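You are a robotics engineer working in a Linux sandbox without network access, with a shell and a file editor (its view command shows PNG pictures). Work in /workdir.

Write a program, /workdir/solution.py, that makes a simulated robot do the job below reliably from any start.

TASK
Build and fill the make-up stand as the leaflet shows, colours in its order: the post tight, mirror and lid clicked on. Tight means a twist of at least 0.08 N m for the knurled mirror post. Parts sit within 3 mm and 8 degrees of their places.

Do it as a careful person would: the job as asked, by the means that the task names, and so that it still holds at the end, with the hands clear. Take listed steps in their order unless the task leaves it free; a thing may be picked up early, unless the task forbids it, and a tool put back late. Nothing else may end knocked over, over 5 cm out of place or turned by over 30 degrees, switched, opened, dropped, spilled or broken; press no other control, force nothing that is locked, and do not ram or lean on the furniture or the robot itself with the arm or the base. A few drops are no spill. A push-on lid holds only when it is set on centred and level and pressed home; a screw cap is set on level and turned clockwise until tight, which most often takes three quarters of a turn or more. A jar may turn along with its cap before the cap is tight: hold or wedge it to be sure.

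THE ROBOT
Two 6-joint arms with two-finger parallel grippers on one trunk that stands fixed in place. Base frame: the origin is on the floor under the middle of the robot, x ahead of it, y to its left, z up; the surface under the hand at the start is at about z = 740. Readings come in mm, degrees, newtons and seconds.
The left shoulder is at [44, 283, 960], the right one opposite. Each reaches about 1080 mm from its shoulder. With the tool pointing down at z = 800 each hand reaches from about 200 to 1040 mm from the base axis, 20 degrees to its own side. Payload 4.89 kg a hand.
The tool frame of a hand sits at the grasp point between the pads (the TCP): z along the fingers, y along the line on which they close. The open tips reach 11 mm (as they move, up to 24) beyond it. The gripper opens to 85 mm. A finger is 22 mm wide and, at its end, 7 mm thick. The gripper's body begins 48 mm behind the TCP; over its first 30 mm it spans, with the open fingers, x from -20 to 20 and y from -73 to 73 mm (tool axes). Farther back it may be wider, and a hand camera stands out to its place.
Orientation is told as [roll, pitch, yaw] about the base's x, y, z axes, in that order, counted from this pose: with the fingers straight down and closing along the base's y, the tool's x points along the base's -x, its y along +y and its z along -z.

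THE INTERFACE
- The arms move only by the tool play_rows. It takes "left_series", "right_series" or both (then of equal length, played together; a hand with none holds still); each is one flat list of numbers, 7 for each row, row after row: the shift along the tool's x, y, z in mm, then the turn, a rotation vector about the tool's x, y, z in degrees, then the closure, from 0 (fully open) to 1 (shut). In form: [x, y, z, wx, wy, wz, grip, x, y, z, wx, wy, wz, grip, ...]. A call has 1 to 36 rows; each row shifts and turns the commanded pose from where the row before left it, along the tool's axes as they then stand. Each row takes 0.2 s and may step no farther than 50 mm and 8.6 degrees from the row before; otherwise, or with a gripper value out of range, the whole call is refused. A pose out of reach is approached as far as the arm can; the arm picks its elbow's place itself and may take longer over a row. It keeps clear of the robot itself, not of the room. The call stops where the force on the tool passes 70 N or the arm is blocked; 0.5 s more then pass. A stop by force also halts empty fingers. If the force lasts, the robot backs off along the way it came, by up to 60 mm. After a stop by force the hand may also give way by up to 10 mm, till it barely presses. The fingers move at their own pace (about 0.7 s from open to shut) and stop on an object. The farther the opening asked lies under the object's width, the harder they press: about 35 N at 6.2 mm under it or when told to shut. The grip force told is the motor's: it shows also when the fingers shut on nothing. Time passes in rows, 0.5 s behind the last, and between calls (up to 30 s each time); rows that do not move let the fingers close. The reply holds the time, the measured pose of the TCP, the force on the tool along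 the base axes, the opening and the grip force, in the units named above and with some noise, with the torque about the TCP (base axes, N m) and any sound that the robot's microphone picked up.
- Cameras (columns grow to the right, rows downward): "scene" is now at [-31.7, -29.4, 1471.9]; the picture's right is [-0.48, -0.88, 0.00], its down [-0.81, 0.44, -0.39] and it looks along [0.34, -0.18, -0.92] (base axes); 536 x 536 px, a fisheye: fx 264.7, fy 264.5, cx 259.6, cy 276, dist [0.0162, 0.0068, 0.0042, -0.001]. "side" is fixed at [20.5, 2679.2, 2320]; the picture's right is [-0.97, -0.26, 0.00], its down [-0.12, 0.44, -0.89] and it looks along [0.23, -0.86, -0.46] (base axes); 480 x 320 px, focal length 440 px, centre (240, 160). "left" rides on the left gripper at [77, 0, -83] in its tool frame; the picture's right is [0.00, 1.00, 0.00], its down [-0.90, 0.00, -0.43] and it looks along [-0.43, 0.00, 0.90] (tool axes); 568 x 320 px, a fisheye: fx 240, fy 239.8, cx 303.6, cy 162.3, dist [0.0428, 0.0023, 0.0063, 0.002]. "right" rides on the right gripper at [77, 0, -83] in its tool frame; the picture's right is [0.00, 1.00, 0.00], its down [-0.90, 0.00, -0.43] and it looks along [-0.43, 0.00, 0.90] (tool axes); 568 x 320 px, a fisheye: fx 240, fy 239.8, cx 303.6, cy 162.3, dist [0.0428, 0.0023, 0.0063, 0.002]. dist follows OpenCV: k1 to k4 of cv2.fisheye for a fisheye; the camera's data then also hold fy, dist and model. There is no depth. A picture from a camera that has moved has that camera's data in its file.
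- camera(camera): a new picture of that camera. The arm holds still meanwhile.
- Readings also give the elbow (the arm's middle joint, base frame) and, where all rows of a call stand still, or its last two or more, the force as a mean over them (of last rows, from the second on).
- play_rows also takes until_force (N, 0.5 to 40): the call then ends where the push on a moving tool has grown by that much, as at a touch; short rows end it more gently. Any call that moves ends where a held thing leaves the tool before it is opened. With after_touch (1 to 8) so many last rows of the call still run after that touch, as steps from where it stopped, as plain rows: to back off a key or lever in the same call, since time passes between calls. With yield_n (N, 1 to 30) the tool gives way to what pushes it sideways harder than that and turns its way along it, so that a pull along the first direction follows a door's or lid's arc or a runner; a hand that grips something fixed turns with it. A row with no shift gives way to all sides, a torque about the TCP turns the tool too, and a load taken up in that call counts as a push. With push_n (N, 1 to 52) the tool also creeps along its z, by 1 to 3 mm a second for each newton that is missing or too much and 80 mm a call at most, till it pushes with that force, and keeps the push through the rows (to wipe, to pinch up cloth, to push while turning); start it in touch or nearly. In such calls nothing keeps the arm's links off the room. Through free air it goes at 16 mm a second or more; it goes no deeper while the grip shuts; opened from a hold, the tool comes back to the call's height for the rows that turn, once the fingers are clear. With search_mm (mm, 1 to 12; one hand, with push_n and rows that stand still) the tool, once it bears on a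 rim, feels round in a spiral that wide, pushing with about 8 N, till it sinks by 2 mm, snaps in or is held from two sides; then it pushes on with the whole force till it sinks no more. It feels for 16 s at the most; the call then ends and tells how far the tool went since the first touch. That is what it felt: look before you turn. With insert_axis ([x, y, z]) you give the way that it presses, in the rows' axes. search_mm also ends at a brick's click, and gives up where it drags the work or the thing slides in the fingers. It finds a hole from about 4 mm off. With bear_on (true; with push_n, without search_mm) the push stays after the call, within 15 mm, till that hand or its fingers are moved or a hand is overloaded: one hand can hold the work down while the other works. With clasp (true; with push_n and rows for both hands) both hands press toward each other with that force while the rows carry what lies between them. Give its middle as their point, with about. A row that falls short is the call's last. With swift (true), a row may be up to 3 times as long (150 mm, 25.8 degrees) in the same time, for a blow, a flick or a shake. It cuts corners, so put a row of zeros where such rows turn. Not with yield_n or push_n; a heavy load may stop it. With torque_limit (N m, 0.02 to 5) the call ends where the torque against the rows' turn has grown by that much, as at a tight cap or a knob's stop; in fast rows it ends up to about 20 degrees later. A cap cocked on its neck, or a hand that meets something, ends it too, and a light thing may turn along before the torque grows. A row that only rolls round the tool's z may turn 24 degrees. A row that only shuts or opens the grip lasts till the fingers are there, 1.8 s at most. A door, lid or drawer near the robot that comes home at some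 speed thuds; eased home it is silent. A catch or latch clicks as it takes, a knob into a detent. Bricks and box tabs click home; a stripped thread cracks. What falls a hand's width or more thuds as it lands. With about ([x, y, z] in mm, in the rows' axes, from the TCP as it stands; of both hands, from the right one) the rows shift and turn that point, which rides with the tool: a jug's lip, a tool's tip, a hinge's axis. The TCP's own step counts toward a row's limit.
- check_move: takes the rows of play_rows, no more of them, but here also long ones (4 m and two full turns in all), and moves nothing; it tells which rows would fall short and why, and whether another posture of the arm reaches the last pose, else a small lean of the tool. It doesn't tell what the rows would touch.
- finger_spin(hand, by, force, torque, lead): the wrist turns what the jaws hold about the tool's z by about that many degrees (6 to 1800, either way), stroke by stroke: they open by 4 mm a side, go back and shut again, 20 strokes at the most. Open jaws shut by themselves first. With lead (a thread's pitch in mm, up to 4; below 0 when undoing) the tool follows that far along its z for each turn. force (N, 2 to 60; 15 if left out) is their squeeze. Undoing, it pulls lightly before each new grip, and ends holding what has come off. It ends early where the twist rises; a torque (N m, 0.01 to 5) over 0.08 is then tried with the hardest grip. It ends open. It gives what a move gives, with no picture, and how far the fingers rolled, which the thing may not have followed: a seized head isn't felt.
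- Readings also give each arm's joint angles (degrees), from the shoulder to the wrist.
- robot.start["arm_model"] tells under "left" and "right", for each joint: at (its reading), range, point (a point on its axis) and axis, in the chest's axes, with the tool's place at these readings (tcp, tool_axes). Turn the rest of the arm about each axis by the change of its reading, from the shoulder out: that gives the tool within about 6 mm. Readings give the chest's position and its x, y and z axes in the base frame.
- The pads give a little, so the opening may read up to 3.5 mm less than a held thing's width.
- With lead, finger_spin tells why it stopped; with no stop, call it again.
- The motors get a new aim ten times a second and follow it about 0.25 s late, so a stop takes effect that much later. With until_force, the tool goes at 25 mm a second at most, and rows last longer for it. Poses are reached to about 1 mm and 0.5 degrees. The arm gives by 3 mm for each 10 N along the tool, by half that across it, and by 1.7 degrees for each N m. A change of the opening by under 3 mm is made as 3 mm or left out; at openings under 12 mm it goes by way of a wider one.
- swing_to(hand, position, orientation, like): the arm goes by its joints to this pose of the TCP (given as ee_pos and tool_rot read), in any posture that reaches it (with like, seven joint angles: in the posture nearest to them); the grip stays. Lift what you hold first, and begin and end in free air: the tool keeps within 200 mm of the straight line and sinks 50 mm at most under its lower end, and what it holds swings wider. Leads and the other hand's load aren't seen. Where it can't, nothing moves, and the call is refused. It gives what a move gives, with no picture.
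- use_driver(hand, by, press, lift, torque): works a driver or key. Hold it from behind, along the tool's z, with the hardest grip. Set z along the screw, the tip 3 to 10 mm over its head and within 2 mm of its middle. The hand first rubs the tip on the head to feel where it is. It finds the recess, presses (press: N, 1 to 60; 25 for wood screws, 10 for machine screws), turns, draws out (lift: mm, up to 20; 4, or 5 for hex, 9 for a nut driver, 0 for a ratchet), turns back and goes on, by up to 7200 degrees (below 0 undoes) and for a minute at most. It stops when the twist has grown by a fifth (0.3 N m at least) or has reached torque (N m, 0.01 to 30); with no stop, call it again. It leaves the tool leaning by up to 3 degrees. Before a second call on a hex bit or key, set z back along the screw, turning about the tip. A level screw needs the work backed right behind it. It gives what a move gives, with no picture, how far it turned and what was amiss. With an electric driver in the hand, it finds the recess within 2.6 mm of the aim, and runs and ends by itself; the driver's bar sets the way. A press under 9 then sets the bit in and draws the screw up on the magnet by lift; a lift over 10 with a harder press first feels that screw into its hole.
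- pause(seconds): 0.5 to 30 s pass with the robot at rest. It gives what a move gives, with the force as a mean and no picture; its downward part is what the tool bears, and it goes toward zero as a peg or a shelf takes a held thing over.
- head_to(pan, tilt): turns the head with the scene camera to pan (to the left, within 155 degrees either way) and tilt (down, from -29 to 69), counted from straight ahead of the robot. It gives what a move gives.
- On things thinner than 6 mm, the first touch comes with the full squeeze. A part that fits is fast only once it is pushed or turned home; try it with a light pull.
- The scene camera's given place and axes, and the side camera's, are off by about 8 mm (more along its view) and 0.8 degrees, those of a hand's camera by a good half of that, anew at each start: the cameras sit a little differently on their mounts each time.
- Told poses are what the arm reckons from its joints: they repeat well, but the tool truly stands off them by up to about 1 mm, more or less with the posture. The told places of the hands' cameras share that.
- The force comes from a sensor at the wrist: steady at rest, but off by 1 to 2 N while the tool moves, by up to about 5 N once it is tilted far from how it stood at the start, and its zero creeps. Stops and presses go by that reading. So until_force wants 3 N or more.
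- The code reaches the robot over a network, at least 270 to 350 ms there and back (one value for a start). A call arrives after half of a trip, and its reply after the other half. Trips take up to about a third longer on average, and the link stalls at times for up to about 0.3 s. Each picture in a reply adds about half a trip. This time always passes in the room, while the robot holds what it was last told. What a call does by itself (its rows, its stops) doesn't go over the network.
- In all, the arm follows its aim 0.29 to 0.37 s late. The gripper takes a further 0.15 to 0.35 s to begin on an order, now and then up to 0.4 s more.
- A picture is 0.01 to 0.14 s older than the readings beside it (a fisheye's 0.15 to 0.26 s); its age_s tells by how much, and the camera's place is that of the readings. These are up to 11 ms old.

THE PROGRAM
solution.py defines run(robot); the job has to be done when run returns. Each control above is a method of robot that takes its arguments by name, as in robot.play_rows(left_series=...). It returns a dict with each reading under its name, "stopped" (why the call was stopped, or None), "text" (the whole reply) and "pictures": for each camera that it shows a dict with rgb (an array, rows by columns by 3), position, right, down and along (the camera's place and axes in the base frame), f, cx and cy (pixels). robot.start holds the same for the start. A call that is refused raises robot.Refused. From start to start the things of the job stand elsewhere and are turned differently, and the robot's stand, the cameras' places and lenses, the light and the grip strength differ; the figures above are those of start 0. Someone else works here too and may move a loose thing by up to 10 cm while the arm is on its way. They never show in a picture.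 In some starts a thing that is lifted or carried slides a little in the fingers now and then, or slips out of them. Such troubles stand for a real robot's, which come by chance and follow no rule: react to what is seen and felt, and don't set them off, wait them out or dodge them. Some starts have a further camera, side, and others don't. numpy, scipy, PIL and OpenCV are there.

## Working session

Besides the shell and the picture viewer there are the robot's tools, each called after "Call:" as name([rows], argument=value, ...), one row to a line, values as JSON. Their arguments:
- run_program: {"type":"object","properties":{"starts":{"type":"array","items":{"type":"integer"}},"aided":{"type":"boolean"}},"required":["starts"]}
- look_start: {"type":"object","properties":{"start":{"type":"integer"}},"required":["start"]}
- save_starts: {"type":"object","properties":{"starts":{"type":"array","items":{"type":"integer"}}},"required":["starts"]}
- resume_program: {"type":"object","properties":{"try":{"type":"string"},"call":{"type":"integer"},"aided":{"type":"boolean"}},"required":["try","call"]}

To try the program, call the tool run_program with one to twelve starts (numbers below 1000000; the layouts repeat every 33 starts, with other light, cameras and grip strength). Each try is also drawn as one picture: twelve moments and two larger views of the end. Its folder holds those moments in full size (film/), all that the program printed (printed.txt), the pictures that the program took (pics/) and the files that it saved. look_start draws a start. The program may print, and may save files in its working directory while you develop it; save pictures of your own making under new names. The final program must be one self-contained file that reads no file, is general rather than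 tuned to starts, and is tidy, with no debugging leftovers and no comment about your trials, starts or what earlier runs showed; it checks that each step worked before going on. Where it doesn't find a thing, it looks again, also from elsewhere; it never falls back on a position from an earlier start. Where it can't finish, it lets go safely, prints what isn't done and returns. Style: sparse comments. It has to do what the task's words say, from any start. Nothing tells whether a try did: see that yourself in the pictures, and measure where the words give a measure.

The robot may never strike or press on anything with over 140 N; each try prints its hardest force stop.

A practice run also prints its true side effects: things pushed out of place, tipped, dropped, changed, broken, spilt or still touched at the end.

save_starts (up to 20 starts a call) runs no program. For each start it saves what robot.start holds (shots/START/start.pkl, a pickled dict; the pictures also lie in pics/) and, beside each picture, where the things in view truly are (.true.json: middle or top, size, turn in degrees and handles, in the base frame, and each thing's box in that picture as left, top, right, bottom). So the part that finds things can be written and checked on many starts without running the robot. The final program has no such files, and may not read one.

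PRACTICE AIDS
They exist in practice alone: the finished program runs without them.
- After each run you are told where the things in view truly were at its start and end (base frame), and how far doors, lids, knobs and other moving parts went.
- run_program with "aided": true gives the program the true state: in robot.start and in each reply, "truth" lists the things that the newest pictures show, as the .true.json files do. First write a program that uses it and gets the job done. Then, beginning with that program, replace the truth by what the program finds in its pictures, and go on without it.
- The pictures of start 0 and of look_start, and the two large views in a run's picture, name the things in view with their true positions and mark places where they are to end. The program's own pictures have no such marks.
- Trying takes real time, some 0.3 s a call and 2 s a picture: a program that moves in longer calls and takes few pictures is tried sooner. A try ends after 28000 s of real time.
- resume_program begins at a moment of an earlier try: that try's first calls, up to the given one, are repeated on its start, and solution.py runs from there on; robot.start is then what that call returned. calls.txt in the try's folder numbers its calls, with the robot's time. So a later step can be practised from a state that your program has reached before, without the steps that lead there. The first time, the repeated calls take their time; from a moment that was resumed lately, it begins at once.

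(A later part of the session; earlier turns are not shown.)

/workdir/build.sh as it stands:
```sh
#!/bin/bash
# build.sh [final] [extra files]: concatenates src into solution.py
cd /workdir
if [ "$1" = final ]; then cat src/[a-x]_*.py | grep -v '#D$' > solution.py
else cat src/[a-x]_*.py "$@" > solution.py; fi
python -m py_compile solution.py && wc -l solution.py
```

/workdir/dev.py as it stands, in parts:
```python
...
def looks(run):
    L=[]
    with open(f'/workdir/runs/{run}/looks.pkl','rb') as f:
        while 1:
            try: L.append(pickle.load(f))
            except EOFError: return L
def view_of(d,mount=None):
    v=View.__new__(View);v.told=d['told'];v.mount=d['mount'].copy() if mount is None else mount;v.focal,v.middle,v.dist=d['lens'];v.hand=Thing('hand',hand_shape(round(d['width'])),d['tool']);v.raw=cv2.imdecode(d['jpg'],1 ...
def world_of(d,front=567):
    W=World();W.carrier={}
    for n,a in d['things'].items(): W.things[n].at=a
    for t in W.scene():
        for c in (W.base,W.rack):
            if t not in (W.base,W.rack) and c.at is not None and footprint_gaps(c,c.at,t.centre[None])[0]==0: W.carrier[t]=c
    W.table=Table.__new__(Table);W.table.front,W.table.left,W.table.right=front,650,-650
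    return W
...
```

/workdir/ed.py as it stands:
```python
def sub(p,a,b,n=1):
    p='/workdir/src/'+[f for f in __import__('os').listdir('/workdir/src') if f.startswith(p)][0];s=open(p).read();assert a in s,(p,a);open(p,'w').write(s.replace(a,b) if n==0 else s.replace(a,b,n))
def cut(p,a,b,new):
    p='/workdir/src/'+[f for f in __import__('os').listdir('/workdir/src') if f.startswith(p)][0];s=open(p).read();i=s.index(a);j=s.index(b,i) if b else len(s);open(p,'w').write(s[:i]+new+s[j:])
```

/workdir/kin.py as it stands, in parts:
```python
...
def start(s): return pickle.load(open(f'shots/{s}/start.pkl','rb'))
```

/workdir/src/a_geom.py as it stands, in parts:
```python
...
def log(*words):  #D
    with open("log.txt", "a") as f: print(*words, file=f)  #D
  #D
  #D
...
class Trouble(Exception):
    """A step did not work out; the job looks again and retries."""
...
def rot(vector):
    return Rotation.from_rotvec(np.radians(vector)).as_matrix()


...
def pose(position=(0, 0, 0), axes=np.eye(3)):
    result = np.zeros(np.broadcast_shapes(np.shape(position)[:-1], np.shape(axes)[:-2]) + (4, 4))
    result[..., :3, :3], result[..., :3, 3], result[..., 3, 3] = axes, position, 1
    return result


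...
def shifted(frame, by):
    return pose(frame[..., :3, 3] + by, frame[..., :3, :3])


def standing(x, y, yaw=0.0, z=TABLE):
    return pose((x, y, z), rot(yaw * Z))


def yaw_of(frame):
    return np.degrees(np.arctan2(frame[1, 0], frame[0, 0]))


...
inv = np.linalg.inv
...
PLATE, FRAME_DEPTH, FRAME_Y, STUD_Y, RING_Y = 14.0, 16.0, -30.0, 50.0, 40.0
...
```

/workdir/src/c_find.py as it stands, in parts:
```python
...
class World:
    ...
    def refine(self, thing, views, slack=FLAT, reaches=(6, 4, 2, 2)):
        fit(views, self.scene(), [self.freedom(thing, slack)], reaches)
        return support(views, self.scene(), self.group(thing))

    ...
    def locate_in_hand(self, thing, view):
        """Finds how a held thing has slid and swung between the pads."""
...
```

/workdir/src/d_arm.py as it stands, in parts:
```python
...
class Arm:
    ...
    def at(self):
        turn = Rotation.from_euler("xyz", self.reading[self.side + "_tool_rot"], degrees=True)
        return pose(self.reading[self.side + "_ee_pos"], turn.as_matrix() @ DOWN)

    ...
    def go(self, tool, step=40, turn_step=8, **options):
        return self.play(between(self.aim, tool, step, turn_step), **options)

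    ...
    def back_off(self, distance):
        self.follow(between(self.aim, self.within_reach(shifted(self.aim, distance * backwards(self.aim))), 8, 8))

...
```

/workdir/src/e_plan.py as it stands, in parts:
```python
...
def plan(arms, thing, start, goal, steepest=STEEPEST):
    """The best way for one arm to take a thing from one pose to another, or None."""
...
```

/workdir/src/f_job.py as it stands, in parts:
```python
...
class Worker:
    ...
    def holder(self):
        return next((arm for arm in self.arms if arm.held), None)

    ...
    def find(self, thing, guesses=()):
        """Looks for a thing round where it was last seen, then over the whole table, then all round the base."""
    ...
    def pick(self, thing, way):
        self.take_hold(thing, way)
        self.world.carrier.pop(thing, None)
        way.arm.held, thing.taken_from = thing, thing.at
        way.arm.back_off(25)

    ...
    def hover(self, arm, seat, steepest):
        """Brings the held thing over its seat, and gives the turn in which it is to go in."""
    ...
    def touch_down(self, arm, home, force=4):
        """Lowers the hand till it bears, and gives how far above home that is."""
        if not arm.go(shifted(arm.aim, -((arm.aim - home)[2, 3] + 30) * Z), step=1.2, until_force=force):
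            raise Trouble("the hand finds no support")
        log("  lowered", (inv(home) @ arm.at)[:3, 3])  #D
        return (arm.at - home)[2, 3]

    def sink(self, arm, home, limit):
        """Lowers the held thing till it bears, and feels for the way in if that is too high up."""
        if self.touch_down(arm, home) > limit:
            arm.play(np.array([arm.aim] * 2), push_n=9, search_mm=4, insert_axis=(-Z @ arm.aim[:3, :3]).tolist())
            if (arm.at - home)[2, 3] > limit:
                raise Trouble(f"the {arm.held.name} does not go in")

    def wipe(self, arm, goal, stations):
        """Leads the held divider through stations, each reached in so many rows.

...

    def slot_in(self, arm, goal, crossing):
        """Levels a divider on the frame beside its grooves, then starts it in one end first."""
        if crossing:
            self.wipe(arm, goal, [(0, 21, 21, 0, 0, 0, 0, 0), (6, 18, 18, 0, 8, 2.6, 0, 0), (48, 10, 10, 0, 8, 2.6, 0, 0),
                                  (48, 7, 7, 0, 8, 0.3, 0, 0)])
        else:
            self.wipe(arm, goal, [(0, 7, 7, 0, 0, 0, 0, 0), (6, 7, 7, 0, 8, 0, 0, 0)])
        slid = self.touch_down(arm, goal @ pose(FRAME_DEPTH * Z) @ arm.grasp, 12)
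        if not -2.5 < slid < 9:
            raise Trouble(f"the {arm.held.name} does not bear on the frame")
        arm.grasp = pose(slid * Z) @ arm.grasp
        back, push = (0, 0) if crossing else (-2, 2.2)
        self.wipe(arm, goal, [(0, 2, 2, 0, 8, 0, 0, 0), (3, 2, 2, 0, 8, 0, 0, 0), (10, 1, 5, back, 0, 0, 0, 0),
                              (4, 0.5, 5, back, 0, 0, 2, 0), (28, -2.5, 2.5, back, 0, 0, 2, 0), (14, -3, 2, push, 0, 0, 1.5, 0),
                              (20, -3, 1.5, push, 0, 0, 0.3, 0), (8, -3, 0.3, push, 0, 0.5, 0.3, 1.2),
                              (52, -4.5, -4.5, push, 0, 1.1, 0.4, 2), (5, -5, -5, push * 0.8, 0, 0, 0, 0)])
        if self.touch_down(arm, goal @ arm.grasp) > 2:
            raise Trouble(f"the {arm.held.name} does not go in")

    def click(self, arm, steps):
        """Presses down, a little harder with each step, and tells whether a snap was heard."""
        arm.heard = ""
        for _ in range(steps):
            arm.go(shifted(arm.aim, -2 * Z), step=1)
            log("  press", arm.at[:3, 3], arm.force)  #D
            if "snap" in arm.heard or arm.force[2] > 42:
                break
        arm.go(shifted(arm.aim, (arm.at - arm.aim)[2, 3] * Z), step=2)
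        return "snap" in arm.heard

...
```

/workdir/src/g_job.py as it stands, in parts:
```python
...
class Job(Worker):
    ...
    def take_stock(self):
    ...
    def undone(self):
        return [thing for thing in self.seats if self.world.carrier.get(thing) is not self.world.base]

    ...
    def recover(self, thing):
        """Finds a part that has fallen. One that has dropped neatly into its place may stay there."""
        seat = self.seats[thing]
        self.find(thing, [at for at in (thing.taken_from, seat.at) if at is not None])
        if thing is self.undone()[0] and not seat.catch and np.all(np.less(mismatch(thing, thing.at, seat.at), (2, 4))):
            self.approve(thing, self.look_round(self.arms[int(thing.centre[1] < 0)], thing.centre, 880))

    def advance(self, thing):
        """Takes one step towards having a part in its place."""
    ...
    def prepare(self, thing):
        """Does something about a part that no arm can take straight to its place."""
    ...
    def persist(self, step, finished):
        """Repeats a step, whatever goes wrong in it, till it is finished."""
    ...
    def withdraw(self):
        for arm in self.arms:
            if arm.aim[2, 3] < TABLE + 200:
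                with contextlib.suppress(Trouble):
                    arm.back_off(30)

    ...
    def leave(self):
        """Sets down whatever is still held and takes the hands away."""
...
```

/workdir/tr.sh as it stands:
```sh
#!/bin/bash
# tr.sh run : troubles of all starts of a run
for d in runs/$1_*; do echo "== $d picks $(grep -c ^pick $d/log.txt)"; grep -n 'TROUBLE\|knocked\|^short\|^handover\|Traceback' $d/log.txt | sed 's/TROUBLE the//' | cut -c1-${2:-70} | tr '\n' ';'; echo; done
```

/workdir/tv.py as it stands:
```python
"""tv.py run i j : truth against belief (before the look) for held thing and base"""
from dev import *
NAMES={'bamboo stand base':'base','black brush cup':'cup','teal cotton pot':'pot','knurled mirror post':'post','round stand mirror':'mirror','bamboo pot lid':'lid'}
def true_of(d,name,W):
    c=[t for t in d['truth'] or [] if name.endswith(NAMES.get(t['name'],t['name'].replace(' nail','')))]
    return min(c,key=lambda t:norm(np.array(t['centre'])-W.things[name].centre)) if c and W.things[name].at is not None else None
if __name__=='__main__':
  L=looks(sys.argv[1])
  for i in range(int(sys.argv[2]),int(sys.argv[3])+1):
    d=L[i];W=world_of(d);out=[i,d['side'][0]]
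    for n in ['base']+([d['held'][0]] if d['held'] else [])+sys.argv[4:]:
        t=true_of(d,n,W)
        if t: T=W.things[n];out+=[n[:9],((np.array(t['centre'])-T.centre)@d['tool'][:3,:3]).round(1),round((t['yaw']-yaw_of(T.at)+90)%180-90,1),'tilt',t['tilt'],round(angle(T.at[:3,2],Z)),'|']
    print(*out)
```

```bash
cd /workdir; ./tr.sh 014; python - <<'E'
from tv import *
for run in ('014_start49','014_start36'):
  L=looks(run)
  for i in range(len(L)-1):
    d=L[i]
    if d['held'] and 'divider' in d['held'][0] and L[i-1]['held'] and abs(L[i-1]['tool'][2,3]-d['tool'][2,3]-17)<4 and d['tool'][2,3]>800:
        W=world_of(d);v=view_of(d);n=d['held'][0];T=W.things[n]
        W.carrier={W.things[a]:W.things[b] for a,b in d['carriers'].items()}
        W.refine(W.base,[v],reaches=(4,2,2));W.locate_in_hand(T,v)
        tb,t=true_of(d,'base',W),true_of(d,n,W)
        if not tb or not t: continue
        eb=np.array(tb['centre'])-W.base.centre; ed=np.array(t['centre'])-T.centre
        yb=(tb['yaw']-yaw_of(W.base.at)+90)%180-90; yd=(t['yaw']-yaw_of(T.at)+90)%180-90
        print(i,d['side'][0],n[:6],'base',(eb@d['tool'][:3,:3]).round(1),round(yb,1),'div',(ed@d['tool'][:3,:3]).round(1),round(yd,1),t['tilt'],'rel',((ed-eb)@d['tool'][:3,:3]).round(1),round(yd-yb,1))
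print(L[40]['truth'][:2])
E
```

```text
== runs/014_start35 picks 6
186: first short divider slipped out of the fingers;278: first short divider can't be found;293: first short divider can't be taken;294: first short divider can't be taken;295: first short divider can't be taken;296: first short divider can't be taken;297: first short divider can't be taken;298: first short divider can't be taken;299: first short divider can't be taken;300: first short divider can't be taken;301: first short divider can't be taken;302: first short divider can't be taken;303: first short divider can't be taken;304: first short divider can't be taken;305: first short divider can't be taken;306: first short divider can't be taken;307: first short divider can't be taken;308: first short divider can't be taken;309: first short divider can't be taken;310: first short divider can't be taken;311: first short divider can't be taken;312: first short divider can't be taken;313: first short divider can't be taken;314: first short divider can't be taken;
== runs/014_start36 picks 11

== runs/014_start49 picks 11
347:re is no place to put the third short divider down;358:re is no place to put the third short divider down;
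18 l long d base [-0.5 -1.  -0.2] 0.1 div [-0.8 -0.7  1.7] -0.1 0 rel [-0.3  0.3  1.9] -0.2
20 l long d base [ 0.  -0.9 -0.2] -0.1 div [-0.8 -1.   2.1] -0.0 0 rel [-0.8 -0.1  2.3] 0.0
25 l long d base [ 1.1  0.3 -0.2] -0.3 div [-0.7  0.7  0.4] -0.4 0 rel [-1.8  0.4  0.6] -0.1
27 l long d base [ 1.   0.6 -0.1] -0.0 div [-0.2  0.6  0.1] 0.2 0 rel [-1.2 -0.1  0.2] 0.2
29 l long d base [ 0.8  0.1 -0.2] -0.1 div [-1.2 -0.1  0.6] -0.2 0 rel [-2.  -0.2  0.7] -0.1
33 l first  base [-0.   1.3 -0.2] 0.0 div [-0.5  1.1 -0.3] -0.2 0 rel [-0.5 -0.3 -0.1] -0.2
35 l first  base [-0.8  0.7 -0.1] 0.2 div [-0.5  1.   0.1] -0.2 0 rel [0.2 0.4 0.2] -0.4
40 r first  base [-0.9 -0.5 -0.2] -0.1 div [ 0.  -0.2  0.3] -0.3 0 rel [0.9 0.2 0.5] -0.2
42 r first  base [-0.5  0.2 -0.2] -0.1 div [-0.8 -0.5  0.2] -0.2 0 rel [-0.3 -0.6  0.3] -0.1
44 r first  base [-0.7 -0.3 -0.2] 0.0 div [-0.8 -0.1  0.1] -0.1 1 rel [-0.1  0.2  0.3] -0.1
51 l second base [-0.5  0.4 -0.1] 0.2 div [0.  0.8 2.1] 0.4 4 rel [0.5 0.4 2.3] 0.3
56 l second base [-0.2  0.9 -0.2] 0.3 div [ 0.1  0.5 -0.3] 0.3 0 rel [ 0.3 -0.3 -0.2] -0.0
61 l second base [-0.4  0.4 -0.2] 0.1 div [-0.3  0.5 -0.5] -0.5 0 rel [ 0.1  0.2 -0.3] -0.6
66 l second base [ 0.   0.6 -0.2] 0.1 div [-0.4  0.4 -0.4] 0.3 0 rel [-0.5 -0.2 -0.3] 0.2
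71 l second base [-0.1  0.5 -0.2] -0.3 div [-0.4  0.8  0.5] 0.3 0 rel [-0.4  0.3  0.7] 0.6
75 l third  base [-0.2  1.1 -0.1] -0.0 div [-0.6  0.4  1.8] -0.2 2 rel [-0.3 -0.7  2. ] -0.2
77 l third  base [-0.2  0.2 -0.2] 0.2 div [-1.1  1.2  0.9] -0.0 1 rel [-0.9  1.   1.1] -0.3
79 l third  base [-0.1  0.3 -0.1] 0.3 div [-0.3  1.   1. ] 0.2 0 rel [-0.2  0.7  1.1] -0.2
81 l third  base [-0.4  0.4 -0.2] 0.5 div [-1.   0.2  0.7] -0.0 1 rel [-0.6 -0.2  0.8] -0.5
83 l third  base [-0.8  0.7 -0.1] -0.3 div [-0.7  0.7  1. ] -0.4 1 rel [ 0.1 -0.   1.2] -0.1
16 l long d base [ 0.2  0.1 -0.3] 0.0 div [ 2.3 -0.1 -0.9] -0.1 0 rel [ 2.1 -0.3 -0.6] -0.1
18 l long d base [ 0.4  0.  -0.4] 0.2 div [ 1.6 -0.6 -1.3] 0.1 0 rel [ 1.3 -0.6 -0.9] -0.1
23 l long d base [-0.9 -0.1 -0.2] 0.2 div [-0.7 -0.   0.8] 0.3 0 rel [0.3 0.  0.9] 0.1
25 l long d base [-1.  -0.3 -0.2] -0.0 div [-0.1 -0.2  0.1] 0.0 0 rel [0.9 0.1 0.3] 0.0
27 l long d base [-0.8  0.3 -0.2] 0.2 div [-0.3 -0.8  0.2] -0.2 0 rel [ 0.5 -1.1  0.4] -0.4
31 l first  base [ 0.2 -0.3 -0.1] -0.1 div [ 0.3 -0.4  0.4] -0.2 0 rel [ 0.1 -0.1  0.5] -0.1
33 l first  base [ 0.8  0.2 -0.1] -0.1 div [ 0.9 -0.1  0.2] -0.3 1 rel [ 0.  -0.3  0.4] -0.2
38 l first  base [ 0.8  0.6 -0.1] 0.0 div [-0.5 -0.1 -0. ] 0.0 0 rel [-1.3 -0.7  0.1] 0.0
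40 l first  base [ 1.3  0.2 -0.1] -0.4 div [-1.1 -0.3  0.1] -0.3 0 rel [-2.3 -0.5  0.3] 0.0
45 l first  base [ 0.6  0.3 -0.1] -0.3 div [-0.9 -0.6 -0.2] 0.2 0 rel [-1.5 -0.9 -0. ] 0.6
49 l second base [ 0.7 -0.1 -0.1] 0.2 div [ 0.8 -0.3  0.4] 0.3 0 rel [ 0.  -0.3  0.6] 0.1
51 l second base [ 0.4  0.6 -0.1] 0.4 div [ 0.4 -0.4  0.2] 0.0 0 rel [-0.1 -0.9  0.4] -0.4
56 l second base [ 1.  -0.  -0.1] -0.4 div [-1.5 -0.5 -0.1] 0.2 0 rel [-2.5 -0.5  0. ] 0.6
58 l second base [ 0.9 -0.3 -0.1] 0.4 div [-1.2  0.3 -0.4] 0.1 1 rel [-2.1  0.5 -0.2] -0.3
63 l second base [ 0.3  0.6 -0.1] -0.4 div [-0.9 -0.3  0. ] 0.0 0 rel [-1.2 -0.8  0.2] 0.4
67 l third  base [ 0.8 -0.1 -0.1] 0.3 div [ 0.8  0.  -0.4] 0.2 0 rel [ 0.   0.2 -0.2] -0.1
69 l third  base [ 0.3 -0.3 -0.1] 0.2 div [ 0.2  0.1 -0.1] 0.3 0 rel [-0.1  0.4  0.1] 0.2
74 l third  base [-0.2 -0.4 -0.1] -0.2 div [-0.6 -0.6  0.5] 0.3 0 rel [-0.5 -0.1  0.7] 0.5
76 l third  base [ 0.4 -0.5 -0.1] 0.1 div [-1.1  0.  -0.5] 0.3 0 rel [-1.5  0.5 -0.4] 0.2
81 l third  base [ 0.4 -0.3 -0.2] -0.4 div [-0.4 -0.5  0.1] -0.3 0 rel [-0.8 -0.2  0.2] 0.1
[{'name': 'bamboo stand base', 'centre': [796.0, 163.0, 755.0], 'size': [280.0, 150.0, 30.0], 'yaw': -178.0, 'tilt': 0, 'foot_top_z': [740.0, 770.0]}, {'name': 'long divider', 'centre': [795.0, 193.0, 769.0], 'size': [145.0, 4.0, 30.0], 'yaw': 2.0, 'tilt': 0, 'foot_top_z': [754.0, 784.0]}]
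```

```bash
cd /workdir; cat ed.py; python - <<'E'
from ed import *
cut('f','    def slot_in(self','    def click(self','''    def slot_in(self, arm, goal, crossing):
        """Levels a divider on the frame beside its grooves, then eases it in: near end, far end, middle."""
        if crossing:
            self.wipe(arm, goal, [(0, 21, 21, 0, 0, 0, 0, 0), (6, 18, 18, 0, 8, 2.6, 0, 0), (48, 10, 10, 0, 8, 2.6, 0, 0),
                                  (36, 7, 7, 0, 8, 0.3, 0, 0)])
        else:
            self.wipe(arm, goal, [(0, 7, 7, 0, 0, 0, 0, 0), (6, 7, 7, 0, 8, 0, 0, 0)])
        slid = self.touch_down(arm, goal @ pose(FRAME_DEPTH * Z) @ arm.grasp, 12)
        if not -2.5 < slid < 9:
            raise Trouble(f"the {arm.held.name} does not bear on the frame")
        arm.grasp = pose(slid * Z) @ arm.grasp
        self.wipe(arm, goal, [(0, 2, 2, 0, 8, 0, 0, 0), (3, 2, 2, 0, 8, 0, 0, 0), (10, 1.5, 5, 0, 0, 0, 0, 0)])
        self.wipe(arm, goal, [(0, 1.5, 5, 0, 0, 0, 2, 0), (21, 0.5, 5, -2.4, 0, 0, 2, 0), (35, -2.5, 3, -2.4, 0, 0, 2, 0)])
        self.wipe(arm, goal, [(0, -2.5, 3, -2.4, 0, 0, 2, 0), (21, -2.5, 2.5, 2.4, 0, 0, 1.8, 0), (21, -1.8, 1.5, 2.6, 0, 0, 0.4, 0)])
        self.wipe(arm, goal, [(0, -1.8, 1.5, 2.6, 0, 0, 0, 1), (8, -1.8, 0, 2.8, 0, 0, 0, 2), (43, -1.8, -2.2, 3, 0, 0, 0, 2.2)])
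        self.wipe(arm, goal, [(0, -1.8, -2.2, 2.6, 0, 1, 1, 0.5), (60, -4.5, -4.5, 2, 0, 1.8, 1.6, 1.5), (5, -5, -5, 2, 0, 0, 0, 0)])
        if self.touch_down(arm, goal @ arm.grasp) > 2:
            raise Trouble(f"the {arm.held.name} does not go in")

''')
sub('f','''            raise Trouble(f"the {arm.held.name} does not go in")

    def slot_in''','''            raise Trouble(f"the {arm.held.name} does not go in")
        log("  wiped", stations[-1][1:3], (inv(arm.aim) @ arm.at)[:3, 3] * (-end, 1, -1), arm.force @ arm.at[:3, :3] * (-end, 1, -1), end * (np.array(arm.reading[arm.side + "_ft_torque"]) @ arm.at[:3, :3]))  #D

    def slot_in''')
E
cat > x_div.py <<'E'


def run(robot):
    job = Job(robot); world = job.world
    job.take_stock(); job.persist(job.arrange, lambda: job.arranged)
    rng = np.random.default_rng(int(robot.start["left_ee_pos"][0]))
    parts = list(job.seats); out = []
    for thing, trials in zip(parts, (4, 5, 5, 5)):
        seat = job.seats[thing]
        for k in range(trials):
            try:
                arm = job.holder()
                if not arm:
                    if thing.at is None: job.recover(thing)
                    way = plan(job.arms, thing, thing.at, seat.at, 35)
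                    if not way: job.prepare(thing); continue
                    job.pick(thing, way); arm = way.arm
                turn = job.hover(arm, seat, 35)
                e = rng.uniform(-1, 1, 3) * (1.5, 1, 0.5)
                slide, piv = (rng.uniform(0, 3), rng.uniform(-3, 3)) if k % 2 else (0, 0)
                true = arm.grasp
                arm.grasp = true @ pose(12 * Z) @ pose(slide * Z, rot(piv * Y)) @ pose(-12 * Z)
                try:
                    job.slot_in(arm, seat.at @ turn @ standing(*e, 0), seat.entry > FRAME_DEPTH); res = "ok"
                except Trouble as t:
                    res = str(t)
                log("TRIAL", thing.name, res, e, round(slide, 1), round(piv, 1), arm.grasp[0, 3].round())
                out.append("+" if res == "ok" else "-")
                if arm.held:
                    arm.grasp = true
                    arm.go(shifted(arm.aim, 8 * Z), step=2); arm.back_off(30)
            except Trouble as t:
                log("TROUBLE", t); job.withdraw()
        job.misses = 0
        try: job.persist(lambda: job.advance(job.undone()[0]), lambda: thing not in job.undone())
        except Trouble: break
    print("".join(out)); job.leave()
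E
./build.sh x_div.py
```

```text
def sub(p,a,b,n=1):
    p='/workdir/src/'+[f for f in __import__('os').listdir('/workdir/src') if f.startswith(p)][0];s=open(p).read();assert a in s,(p,a);open(p,'w').write(s.replace(a,b) if n==0 else s.replace(a,b,n))
def cut(p,a,b,new):
    p='/workdir/src/'+[f for f in __import__('os').listdir('/workdir/src') if f.startswith(p)][0];s=open(p).read();i=s.index(a);j=s.index(b,i) if b else len(s);open(p,'w').write(s[:i]+new+s[j:])
1932 solution.py
```

Call:
run_program(starts=[36,49,45], aided=true)

```text
start 36: the program ran to its end; ended at 2564 s after 686 calls; force stops 0; side effects: none; picture: runs/015_start36/film.png
truly, at the start (base frame, mm): bamboo stand base middle [813.0, 169.0, 755.0], turned -178.0 degrees; long divider middle [1003.0, 386.0, 763.0], turned -76.0 degrees; short divider middle [950.0, 414.0, 763.0], turned -76.0 degrees; short divider middle [906.0, 403.0, 763.0], turned -76.0 degrees; short divider middle [864.0, 393.0, 763.0], turned -76.0 degrees; black brush cup middle [649.0, 351.0, 783.0], turned -174.0 degrees; teal cotton pot middle [1044.0, -193.0, 768.0], turned 66.0 degrees; red lipstick middle [922.0, -312.0, 776.0], turned 131.0 degrees; red nail polish middle [808.0, -171.0, 776.0], turned -54.0 degrees; orange lipstick middle [733.0, 30.0, 776.0], turned 60.0 degrees; orange nail polish middle [790.0, -264.0, 776.0], turned 11.0 degrees; pink lipstick middle [851.0, -410.0, 776.0], turned -62.0 degrees; pink nail polish middle [682.0, -274.0, 776.0], turned 65.0 degrees; purple lipstick middle [671.0, -57.0, 776.0], turned 176.0 degrees; purple nail polish middle [886.0, -128.0, 776.0], turned 56.0 degrees; knurled mirror post middle [612.0, 84.0, 751.0], turned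 146.0 degrees
truly, at the end (base frame, mm): bamboo stand base middle [799.0, 194.0, 755.0], turned -178.0 degrees; long divider middle [798.0, 224.0, 769.0], turned 2.0 degrees; short divider middle [798.0, 224.0, 769.0], turned -88.0 degrees; short divider middle [834.0, 226.0, 769.0], turned -88.0 degrees; short divider middle [762.0, 222.0, 769.0], turned -87.0 degrees; black brush cup middle [649.0, 351.0, 783.0], turned -174.0 degrees; teal cotton pot middle [1044.0, -193.0, 768.0], turned 66.0 degrees; red lipstick middle [922.0, -312.0, 776.0], turned 131.0 degrees; red nail polish middle [808.0, -171.0, 776.0], turned -54.0 degrees; orange lipstick middle [733.0, 30.0, 776.0], turned 60.0 degrees; orange nail polish middle [790.0, -264.0, 776.0], turned 11.0 degrees; pink lipstick middle [851.0, -410.0, 776.0], turned -62.0 degrees; pink nail polish middle [682.0, -274.0, 776.0], turned 65.0 degrees; purple lipstick middle [671.0, -57.0, 776.0], turned 176.0 degrees; purple nail polish middle [886.0, -128.0, 776.0], turned 56.0 degrees; knurled mirror post middle [612.0, 84.0, 751.0], turned 146.0 degrees
++++++++-++++-++++-

start 49: the program ran to its end; ended at 8442 s after 3468 calls; force stops 0; side effects: none; picture: runs/015_start49/film.png
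truly, at the start (base frame, mm): bamboo stand base middle [773.0, -109.0, 755.0], turned -95.0 degrees; long divider middle [968.0, 165.0, 763.0], turned -103.0 degrees; short divider middle [932.0, 214.0, 763.0], turned -103.0 degrees; short divider middle [888.0, 224.0, 763.0], turned -103.0 degrees; short divider middle [847.0, 234.0, 763.0], turned -103.0 degrees; black brush cup middle [662.0, 174.0, 783.0], turned -172.0 degrees; teal cotton pot middle [909.0, -167.0, 768.0], turned -116.0 degrees; red lipstick middle [619.0, -433.0, 776.0], turned 0.0 degrees; red nail polish middle [911.0, -64.0, 776.0], turned 136.0 degrees; orange lipstick middle [810.0, -320.0, 776.0], turned 143.0 degrees; orange nail polish middle [590.0, -358.0, 776.0], turned -61.0 degrees; pink lipstick middle [858.0, -391.0, 776.0], turned -36.0 degrees; pink nail polish middle [620.0, -277.0, 776.0], turned -68.0 degrees; purple lipstick middle [941.0, -403.0, 776.0], turned 63.0 degrees; purple nail polish middle [865.0, -324.0, 776.0], turned -180.0 degrees; knurled mirror post middle [709.0, 80.0, 752.0], turned 5.0 degrees
truly, at the end (base frame, mm): bamboo stand base middle [759.0, -117.0, 755.0], turned -95.0 degrees; long divider middle [729.0, -114.0, 769.0], turned -95.0 degrees; short divider middle [729.0, -115.0, 769.0], turned 175.0 degrees; short divider middle [726.0, -78.0, 784.0], turned 174.0 degrees; short divider middle [816.0, 234.0, 763.0], turned -103.0 degrees; black brush cup middle [662.0, 174.0, 783.0], turned -172.0 degrees; teal cotton pot middle [909.0, -167.0, 768.0], turned -116.0 degrees; red lipstick middle [619.0, -433.0, 776.0], turned 0.0 degrees; red nail polish middle [911.0, -64.0, 776.0], turned 136.0 degrees; orange lipstick middle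 [810.0, -320.0, 776.0], turned 143.0 degrees; orange nail polish middle [590.0, -358.0, 776.0], turned -61.0 degrees; pink lipstick middle [858.0, -391.0, 776.0], turned -36.0 degrees; pink nail polish middle [620.0, -277.0, 776.0], turned -68.0 degrees; purple lipstick middle [941.0, -403.0, 776.0], turned 63.0 degrees; purple nail polish middle [865.0, -324.0, 776.0], turned -180.0 degrees; knurled mirror post middle [709.0, 80.0, 752.0], turned 5.0 degrees
+++++-++++-+-+

start 45: the program ran to its end; ended at 2299 s after 589 calls; force stops 0; side effects: none; picture: runs/015_start45/film.png
truly, at the start (base frame, mm): bamboo stand base middle [784.0, 40.0, 755.0], turned -87.0 degrees; long divider middle [905.0, 285.0, 763.0], turned -90.0 degrees; short divider middle [860.0, 325.0, 763.0], turned -90.0 degrees; short divider middle [815.0, 325.0, 763.0], turned -90.0 degrees; short divider middle [772.0, 325.0, 763.0], turned -90.0 degrees; black brush cup middle [641.0, 101.0, 783.0], turned -115.0 degrees; teal cotton pot middle [936.0, -68.0, 768.0], turned -66.0 degrees; red lipstick middle [617.0, -189.0, 776.0], turned -103.0 degrees; red nail polish middle [769.0, -300.0, 776.0], turned -86.0 degrees; orange lipstick middle [878.0, -421.0, 776.0], turned 179.0 degrees; orange nail polish middle [745.0, -202.0, 776.0], turned 12.0 degrees; pink lipstick middle [1025.0, -305.0, 776.0], turned -109.0 degrees; pink nail polish middle [615.0, -28.0, 776.0], turned -109.0 degrees; purple lipstick middle [656.0, -303.0, 776.0], turned 86.0 degrees; purple nail polish middle [870.0, -372.0, 776.0], turned -48.0 degrees; knurled mirror post middle [803.0, 472.0, 751.0], turned 84.0 degrees
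truly, at the end (base frame, mm): bamboo stand base middle [757.0, 36.0, 755.0], turned -88.0 degrees; long divider middle [727.0, 36.0, 769.0], turned -88.0 degrees; short divider middle [727.0, 36.0, 769.0], turned -178.0 degrees; short divider middle [726.0, 72.0, 769.0], turned -179.0 degrees; short divider middle [728.0, 0.0, 769.0], turned -179.0 degrees; black brush cup middle [641.0, 101.0, 783.0], turned -115.0 degrees; teal cotton pot middle [936.0, -68.0, 768.0], turned -66.0 degrees; red lipstick middle [617.0, -189.0, 776.0], turned -103.0 degrees; red nail polish middle [769.0, -300.0, 776.0], turned -86.0 degrees; orange lipstick middle [878.0, -421.0, 776.0], turned 179.0 degrees; orange nail polish middle [745.0, -202.0, 776.0], turned 12.0 degrees; pink lipstick middle [1025.0, -305.0, 776.0], turned -109.0 degrees; pink nail polish middle [615.0, -28.0, 776.0], turned -109.0 degrees; purple lipstick middle [656.0, -303.0, 776.0], turned 86.0 degrees; purple nail polish middle [870.0, -372.0, 776.0], turned -48.0 degrees; knurled mirror post middle [803.0, 472.0, 751.0], turned 84.0 degrees
+++-++++++-+-++++++
```

```bash
cd /workdir; cat > wp.py <<'E'
import sys,re,glob
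for f in sorted(glob.glob('runs/%s*/log.txt'%sys.argv[1])):
    print('==',f);cur=[]
    for l in open(f):
        if l.startswith('  wiped'):
            n=[float(x) for x in re.findall(r'-?\d+\.?\d*(?:e-?\d+)?',l)]
            cur.append('%4.1f/%4.1f/%4.1f,%5.2f'%(n[5],n[6],n[7],n[9]))
        elif l.startswith('  lowered'):
            n=[float(x) for x in re.findall(r'-?\d+\.?\d*(?:e-?\d+)?',l)];cur.append('L%.1f'%-n[2])
        elif l.startswith('place'): cur=[]
        elif l.startswith('TRIAL') or l.startswith('TROUBLE'):
            ok=' ok ' in l
            if not ok or len(sys.argv)>2: print(l.split()[1][:3],'ok' if ok else 'MISS' if l[2]=='I' else l[8:40],' | '.join(cur),l[l.find('['):].strip() if '[' in l else '')
E
python wp.py 015 | cut -c1-260 | head -40; python wp.py 015_start45 a | cut -c1-260 | head -14; grep -c . runs/015_start49/log.txt
```

```text
== runs/015_start36/log.txt
fir MISS  0.9/ 0.5/-0.2, 0.13 | L0.4 |  1.9/ 2.8/-0.1, 0.07 |  0.6/ 0.3/ 0.5, 0.09 |  0.0/ 1.6/ 0.4, 0.19 |  0.8/ 0.9/ 0.0, 0.10 |  1.1/ 0.8/ 1.2, 0.17 | L13.4 [0.07 0.86 0.12] 0 0 -17.0
the the first short divider does not  0.9/ 0.5/-0.3, 0.11 | L0.6 |  0.7/ 0.8/ 0.0, 0.09 |  0.5/ 1.7/ 0.4, 0.10 | -0.1/ 1.0/ 0.1, 0.13 |  0.2/ 0.5/-0.2, 0.12 |  3.7/ 0.8/-0.4, 0.07 | L13.0 
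sec MISS  1.1/ 0.9/ 0.2, 0.13 | L0.0 |  0.7/ 0.8/ 0.6, 0.09 |  0.4/ 0.6/ 0.7, 0.05 |  0.2/ 1.1/ 0.5, 0.18 |  0.6/ 1.9/ 1.7, 0.11 | -0.2/ 1.8/ 2.4,-0.07 | L14.8 [-0.83 -0.04 -0.23] 0 0 18.0
thi MISS  0.8/ 1.4/ 0.9, 0.10 | L-0.1 |  0.6/ 1.4/ 1.0, 0.07 |  0.7/ 1.8/ 1.5, 0.09 | -1.4/ 1.6/ 0.6, 0.22 | -2.2/-0.8/ 1.6, 0.11 |  1.8/ 2.2/ 1.7, 0.05 | L14.8 [-0.33  0.36  0.23] 0 0 19.0
the the third short divider does not  0.8/ 1.4/ 0.5, 0.10 | L-0.1 |  1.0/ 1.7/ 0.9, 0.17 |  0.6/ 1.2/ 1.5, 0.10 |  0.4/ 1.3/ 0.4, 0.18 |  0.9/-0.1/ 0.5, 0.15 |  0.5/ 0.6/ 0.5, 0.13 | L14.2 
== runs/015_start45/log.txt
lon MISS  0.4/ 0.5/-0.5, 0.09 | L2.8 |  0.5/ 0.1/-0.4, 0.08 |  0.4/ 0.2/-0.7, 0.07 |  0.4/-0.9/-0.4, 0.08 |  0.2/-0.5/-0.6, 0.06 |  1.1/-0.2/-0.1, 0.09 | L2.2 [-1.25 -0.4   0.43] 2.5 2.4 -0.0
sec MISS -0.0/ 0.9/-0.6,-0.01 | L3.3 | -0.2/ 0.6/-0.6,-0.01 | -0.1/ 1.2/-0.7,-0.03 |  0.8/ 0.8/-0.7, 0.12 | -0.4/ 0.9/-0.2,-0.05 | -0.1/ 0.7/-0.9,-0.00 | L13.3 [-0.88 -0.01  0.34] 2.7 2.6 -18.0
sec MISS -0.0/ 1.3/-0.5, 0.00 | L3.4 |  0.3/ 0.6/-1.0, 0.05 | -0.1/-0.2/-0.5, 0.00 |  0.0/ 0.5/-1.0,-0.01 |  0.1/ 0.7/-0.3, 0.03 |  0.3/ 0.5/ 1.9, 0.08 | L13.2 [-0.23 -0.17 -0.01] 2.7 2.9 -18.0
== runs/015_start49/log.txt
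fir MISS -0.4/-0.2/-1.1,-0.05 | L3.9 | -0.4/-0.0/-1.0,-0.06 | -0.8/ 0.3/-1.0,-0.12 |  0.7/ 1.0/-0.7,-0.15 | -0.4/ 0.2/-1.6,-0.04 |  0.1/-0.5/ 1.1, 0.10 | L13.3 [0.39 0.41 0.1 ] 2.8 2.1 -18.0
sec MISS  1.7/ 0.5/ 9.7, 0.20 | L4.1 | -0.3/-0.5/-1.6,-0.04 |  0.5/ 0.5/-0.3, 0.08 |  0.2/ 0.1/-1.0, 0.04 | -0.2/ 0.1/-1.1,-0.04 |  0.3/ 0.2/-1.0, 0.01 | L2.9 [-1.31  0.71  0.07] 2.0 0.7 -19.0
sec MISS  0.7/ 0.5/-0.2, 0.10 | L4.8 |  0.2/ 0.3/-0.7, 0.00 |  0.2/ 0.6/-0.6, 0.06 |  0.6/ 0.4/-0.5, 0.10 |  0.8/ 0.7/-0.3, 0.10 |  0.3/ 0.8/-1.1, 0.05 | L2.4 [ 0.47 -0.77 -0.09] 1.2 2.4 -19.0
the the third short divider slipped   0.4/ 0.0/-0.4, 0.05 | L4.8 | -0.4/ 0.3/-1.4,-0.07 |  0.6/-0.3/-0.4, 0.06 |  0.8/ 0.5/-1.0, 0.10 |  0.9/ 0.5/-1.4, 0.11 |  0.7/ 1.1/-1.4, 0.09 | L1.4 
the the third short divider can't be  0.4/ 0.0/-0.4, 0.05 | L4.8 | -0.4/ 0.3/-1.4,-0.07 |  0.6/-0.3/-0.4, 0.06 |  0.8/ 0.5/-1.0, 0.10 |  0.9/ 0.5/-1.4, 0.11 |  0.7/ 1.1/-1.4, 0.09 | L1.4 
the the third short divider can't be  0.4/ 0.0/-0.4, 0.05 | L4.8 | -0.4/ 0.3/-1.4,-0.07 |  0.6/-0.3/-0.4, 0.06 |  0.8/ 0.5/-1.0, 0.10 |  0.9/ 0.5/-1.4, 0.11 |  0.7/ 1.1/-1.4, 0.09 | L1.4 
the the third short divider can't be  0.4/ 0.0/-0.4, 0.05 | L4.8 | -0.4/ 0.3/-1.4,-0.07 |  0.6/-0.3/-0.4, 0.06 |  0.8/ 0.5/-1.0, 0.10 |  0.9/ 0.5/-1.4, 0.11 |  0.7/ 1.1/-1.4, 0.09 | L1.4 
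the the third short divider can't be  0.4/ 0.0/-0.4, 0.05 | L4.8 | -0.4/ 0.3/-1.4,-0.07 |  0.6/-0.3/-0.4, 0.06 |  0.8/ 0.5/-1.0, 0.10 |  0.9/ 0.5/-1.4, 0.11 |  0.7/ 1.1/-1.4, 0.09 | L1.4 
the the third short divider can't be  0.4/ 0.0/-0.4, 0.05 | L4.8 | -0.4/ 0.3/-1.4,-0.07 |  0.6/-0.3/-0.4, 0.06 |  0.8/ 0.5/-1.0, 0.10 |  0.9/ 0.5/-1.4, 0.11 |  0.7/ 1.1/-1.4, 0.09 | L1.4 
the the third short divider can't be  0.4/ 0.0/-0.4, 0.05 | L4.8 | -0.4/ 0.3/-1.4,-0.07 |  0.6/-0.3/-0.4, 0.06 |  0.8/ 0.5/-1.0, 0.10 |  0.9/ 0.5/-1.4, 0.11 |  0.7/ 1.1/-1.4, 0.09 | L1.4 
the the third short divider can't be  0.4/ 0.0/-0.4, 0.05 | L4.8 | -0.4/ 0.3/-1.4,-0.07 |  0.6/-0.3/-0.4, 0.06 |  0.8/ 0.5/-1.0, 0.10 |  0.9/ 0.5/-1.4, 0.11 |  0.7/ 1.1/-1.4, 0.09 | L1.4 
the the third short divider can't be  0.4/ 0.0/-0.4, 0.05 | L4.8 | -0.4/ 0.3/-1.4,-0.07 |  0.6/-0.3/-0.4, 0.06 |  0.8/ 0.5/-1.0, 0.10 |  0.9/ 0.5/-1.4, 0.11 |  0.7/ 1.1/-1.4, 0.09 | L1.4 
the the third short divider can't be  0.4/ 0.0/-0.4, 0.05 | L4.8 | -0.4/ 0.3/-1.4,-0.07 |  0.6/-0.3/-0.4, 0.06 |  0.8/ 0.5/-1.0, 0.10 |  0.9/ 0.5/-1.4, 0.11 |  0.7/ 1.1/-1.4, 0.09 | L1.4 
the the third short divider can't be  0.4/ 0.0/-0.4, 0.05 | L4.8 | -0.4/ 0.3/-1.4,-0.07 |  0.6/-0.3/-0.4, 0.06 |  0.8/ 0.5/-1.0, 0.10 |  0.9/ 0.5/-1.4, 0.11 |  0.7/ 1.1/-1.4, 0.09 | L1.4 
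the the third short divider can't be  0.4/ 0.0/-0.4, 0.05 | L4.8 | -0.4/ 0.3/-1.4,-0.07 |  0.6/-0.3/-0.4, 0.06 |  0.8/ 0.5/-1.0, 0.10 |  0.9/ 0.5/-1.4, 0.11 |  0.7/ 1.1/-1.4, 0.09 | L1.4 
the the third short divider can't be  0.4/ 0.0/-0.4, 0.05 | L4.8 | -0.4/ 0.3/-1.4,-0.07 |  0.6/-0.3/-0.4, 0.06 |  0.8/ 0.5/-1.0, 0.10 |  0.9/ 0.5/-1.4, 0.11 |  0.7/ 1.1/-1.4, 0.09 | L1.4 
the the third short divider can't be  0.4/ 0.0/-0.4, 0.05 | L4.8 | -0.4/ 0.3/-1.4,-0.07 |  0.6/-0.3/-0.4, 0.06 |  0.8/ 0.5/-1.0, 0.10 |  0.9/ 0.5/-1.4, 0.11 |  0.7/ 1.1/-1.4, 0.09 | L1.4 
the the third short divider can't be  0.4/ 0.0/-0.4, 0.05 | L4.8 | -0.4/ 0.3/-1.4,-0.07 |  0.6/-0.3/-0.4, 0.06 |  0.8/ 0.5/-1.0, 0.10 |  0.9/ 0.5/-1.4, 0.11 |  0.7/ 1.1/-1.4, 0.09 | L1.4 
the the third short divider can't be  0.4/ 0.0/-0.4, 0.05 | L4.8 | -0.4/ 0.3/-1.4,-0.07 |  0.6/-0.3/-0.4, 0.06 |  0.8/ 0.5/-1.0, 0.10 |  0.9/ 0.5/-1.4, 0.11 |  0.7/ 1.1/-1.4, 0.09 | L1.4 
the the third short divider can't be  0.4/ 0.0/-0.4, 0.05 | L4.8 | -0.4/ 0.3/-1.4,-0.07 |  0.6/-0.3/-0.4, 0.06 |  0.8/ 0.5/-1.0, 0.10 |  0.9/ 0.5/-1.4, 0.11 |  0.7/ 1.1/-1.4, 0.09 | L1.4 
the the third short divider can't be  0.4/ 0.0/-0.4, 0.05 | L4.8 | -0.4/ 0.3/-1.4,-0.07 |  0.6/-0.3/-0.4, 0.06 |  0.8/ 0.5/-1.0, 0.10 |  0.9/ 0.5/-1.4, 0.11 |  0.7/ 1.1/-1.4, 0.09 | L1.4 
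the the third short divider can't be  0.4/ 0.0/-0.4, 0.05 | L4.8 | -0.4/ 0.3/-1.4,-0.07 |  0.6/-0.3/-0.4, 0.06 |  0.8/ 0.5/-1.0, 0.10 |  0.9/ 0.5/-1.4, 0.11 |  0.7/ 1.1/-1.4, 0.09 | L1.4 
the the third short divider can't be  0.4/ 0.0/-0.4, 0.05 | L4.8 | -0.4/ 0.3/-1.4,-0.07 |  0.6/-0.3/-0.4, 0.06 |  0.8/ 0.5/-1.0, 0.10 |  0.9/ 0.5/-1.4, 0.11 |  0.7/ 1.1/-1.4, 0.09 | L1.4 
the the third short divider can't be  0.4/ 0.0/-0.4, 0.05 | L4.8 | -0.4/ 0.3/-1.4,-0.07 |  0.6/-0.3/-0.4, 0.06 |  0.8/ 0.5/-1.0, 0.10 |  0.9/ 0.5/-1.4, 0.11 |  0.7/ 1.1/-1.4, 0.09 | L1.4 
the the third short divider can't be  0.4/ 0.0/-0.4, 0.05 | L4.8 | -0.4/ 0.3/-1.4,-0.07 |  0.6/-0.3/-0.4, 0.06 |  0.8/ 0.5/-1.0, 0.10 |  0.9/ 0.5/-1.4, 0.11 |  0.7/ 1.1/-1.4, 0.09 | L1.4 
the the third short divider can't be  0.4/ 0.0/-0.4, 0.05 | L4.8 | -0.4/ 0.3/-1.4,-0.07 |  0.6/-0.3/-0.4, 0.06 |  0.8/ 0.5/-1.0, 0.10 |  0.9/ 0.5/-1.4, 0.11 |  0.7/ 1.1/-1.4, 0.09 | L1.4 
the the third short divider can't be  0.4/ 0.0/-0.4, 0.05 | L4.8 | -0.4/ 0.3/-1.4,-0.07 |  0.6/-0.3/-0.4, 0.06 |  0.8/ 0.5/-1.0, 0.10 |  0.9/ 0.5/-1.4, 0.11 |  0.7/ 1.1/-1.4, 0.09 | L1.4 
the the third short divider can't be  0.4/ 0.0/-0.4, 0.05 | L4.8 | -0.4/ 0.3/-1.4,-0.07 |  0.6/-0.3/-0.4, 0.06 |  0.8/ 0.5/-1.0, 0.10 |  0.9/ 0.5/-1.4, 0.11 |  0.7/ 1.1/-1.4, 0.09 | L1.4 
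== runs/015_start45/log.txt
lon ok  0.0/ 0.2/-0.1, 0.05 | L-0.0 |  0.4/-0.6/-0.2, 0.08 |  0.0/-0.0/ 0.2, 0.03 |  1.4/ 0.0/ 0.2, 0.09 |  0.9/-1.2/-0.1, 0.05 |  1.2/-0.3/-0.1, 0.03 | L-0.3 [-1.24 -0.18  0.16] 0 0 0.0
lon ok  0.4/ 0.4/-0.3, 0.09 | L1.4 |  0.3/-0.4/-0.4, 0.07 |  0.1/-0.5/-0.0, 0.03 |  0.8/-0.2/-0.6,-0.01 |  0.5/-1.6/ 1.4,-0.07 |  0.0/ 0.3/-0.3, 0.15 | L-0.0 [0.43 0.59 0.39] 1.4 -3.0 1.0
lon ok  0.4/ 0.7/-0.3, 0.09 | L0.2 |  0.3/ 0.3/-0.2, 0.08 |  0.2/ 0.3/-0.1, 0.07 |  0.7/-1.1/ 0.2, 0.14 |  0.2/-0.8/-0.2, 0.06 |  2.6/-0.3/ 0.4,-0.02 | L-0.3 [ 0.66  0.31 -0.28] 0 0 0.0
lon MISS  0.4/ 0.5/-0.5, 0.09 | L2.8 |  0.5/ 0.1/-0.4, 0.08 |  0.4/ 0.2/-0.7, 0.07 |  0.4/-0.9/-0.4, 0.08 |  0.2/-0.5/-0.6, 0.06 |  1.1/-0.2/-0.1, 0.09 | L2.2 [-1.25 -0.4   0.43] 2.5 2.4 -0.0
fir ok -0.1/ 0.5/-0.3,-0.02 | L-0.2 | -0.2/ 0.4/-0.8,-0.04 | -0.3/ 0.9/-0.5,-0.04 |  0.9/ 1.4/-0.8,-0.09 | -0.2/ 1.6/ 2.2, 0.06 |  0.7/ 1.2/-0.4,-0.06 | L0.1 [-0.79 -0.74  0.1 ] 0 0 -17.0
fir ok  0.5/ 0.9/-0.1, 0.01 | L-0.2 |  0.0/ 0.7/-0.5, 0.00 | -0.2/ 0.9/-0.7,-0.03 | -0.3/ 1.3/-0.5,-0.10 | -0.0/ 1.0/-0.8,-0.07 | -0.5/ 0.9/-0.5, 0.00 | L0.6 [ 0.65 -0.34 -0.48] 0.1 -1.1 -17.0
fir ok -0.1/ 1.1/-0.3,-0.02 | L-0.3 |  0.1/ 0.7/-0.8, 0.00 | -0.1/ 1.1/-0.6,-0.01 |  2.8/ 0.8/-0.6,-0.05 |  0.2/ 0.6/ 1.7, 0.03 |  1.4/ 0.5/ 0.5,-0.05 | L0.1 [-0.05 -0.92  0.19] 0 0 -17.0
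fir ok -0.3/ 1.0/-0.8,-0.02 | L1.1 | -0.1/-0.1/-0.9,-0.05 | -0.0/ 1.5/-0.2,-0.02 | -0.1/ 0.8/-1.1,-0.03 |  1.3/ 1.6/ 1.4, 0.11 |  0.4/ 1.1/-0.8,-0.01 | L0.9 [ 0.35 -0.97 -0.45] 1.8 -1.9 -17.0
fir ok -0.1/ 1.0/-0.5,-0.03 | L-0.2 |  0.2/ 0.6/-1.0, 0.01 |  0.0/ 1.2/-0.7,-0.02 |  2.7/ 1.4/-0.3,-0.10 |  0.3/ 1.4/-0.7, 0.01 |  0.0/ 1.0/-0.6,-0.00 | L0.1 [ 0.04  0.08 -0.16] 0 0 -17.0
sec ok  0.3/ 1.2/-0.5, 0.05 | L-0.1 |  0.4/ 1.1/-0.9, 0.04 |  0.0/ 1.4/-0.9,-0.01 |  1.0/ 0.5/-0.8,-0.02 | -0.3/ 1.1/-0.0,-0.02 |  0.5/ 1.2/-0.7, 0.01 | L-0.0 [-0.17  0.13  0.03] 0 0 -18.0
sec MISS -0.0/ 0.9/-0.6,-0.01 | L3.3 | -0.2/ 0.6/-0.6,-0.01 | -0.1/ 1.2/-0.7,-0.03 |  0.8/ 0.8/-0.7, 0.12 | -0.4/ 0.9/-0.2,-0.05 | -0.1/ 0.7/-0.9,-0.00 | L13.3 [-0.88 -0.01  0.34] 2.7 2.6 -18.0
sec ok -0.2/ 1.3/-0.4,-0.01 | L-0.2 |  0.2/ 0.9/-0.9, 0.02 |  0.3/ 1.4/-0.8, 0.05 |  2.4/ 0.7/-0.8,-0.08 |  0.8/ 0.7/-0.8,-0.10 | -0.1/ 0.9/-0.8,-0.01 | L0.5 [-1.11  0.2  -0.41] 0 0 -18.0
sec MISS -0.0/ 1.3/-0.5, 0.00 | L3.4 |  0.3/ 0.6/-1.0, 0.05 | -0.1/-0.2/-0.5, 0.00 |  0.0/ 0.5/-1.0,-0.01 |  0.1/ 0.7/-0.3, 0.03 |  0.3/ 0.5/ 1.9, 0.08 | L13.2 [-0.23 -0.17 -0.01] 2.7 2.9 -18.0
3127
```

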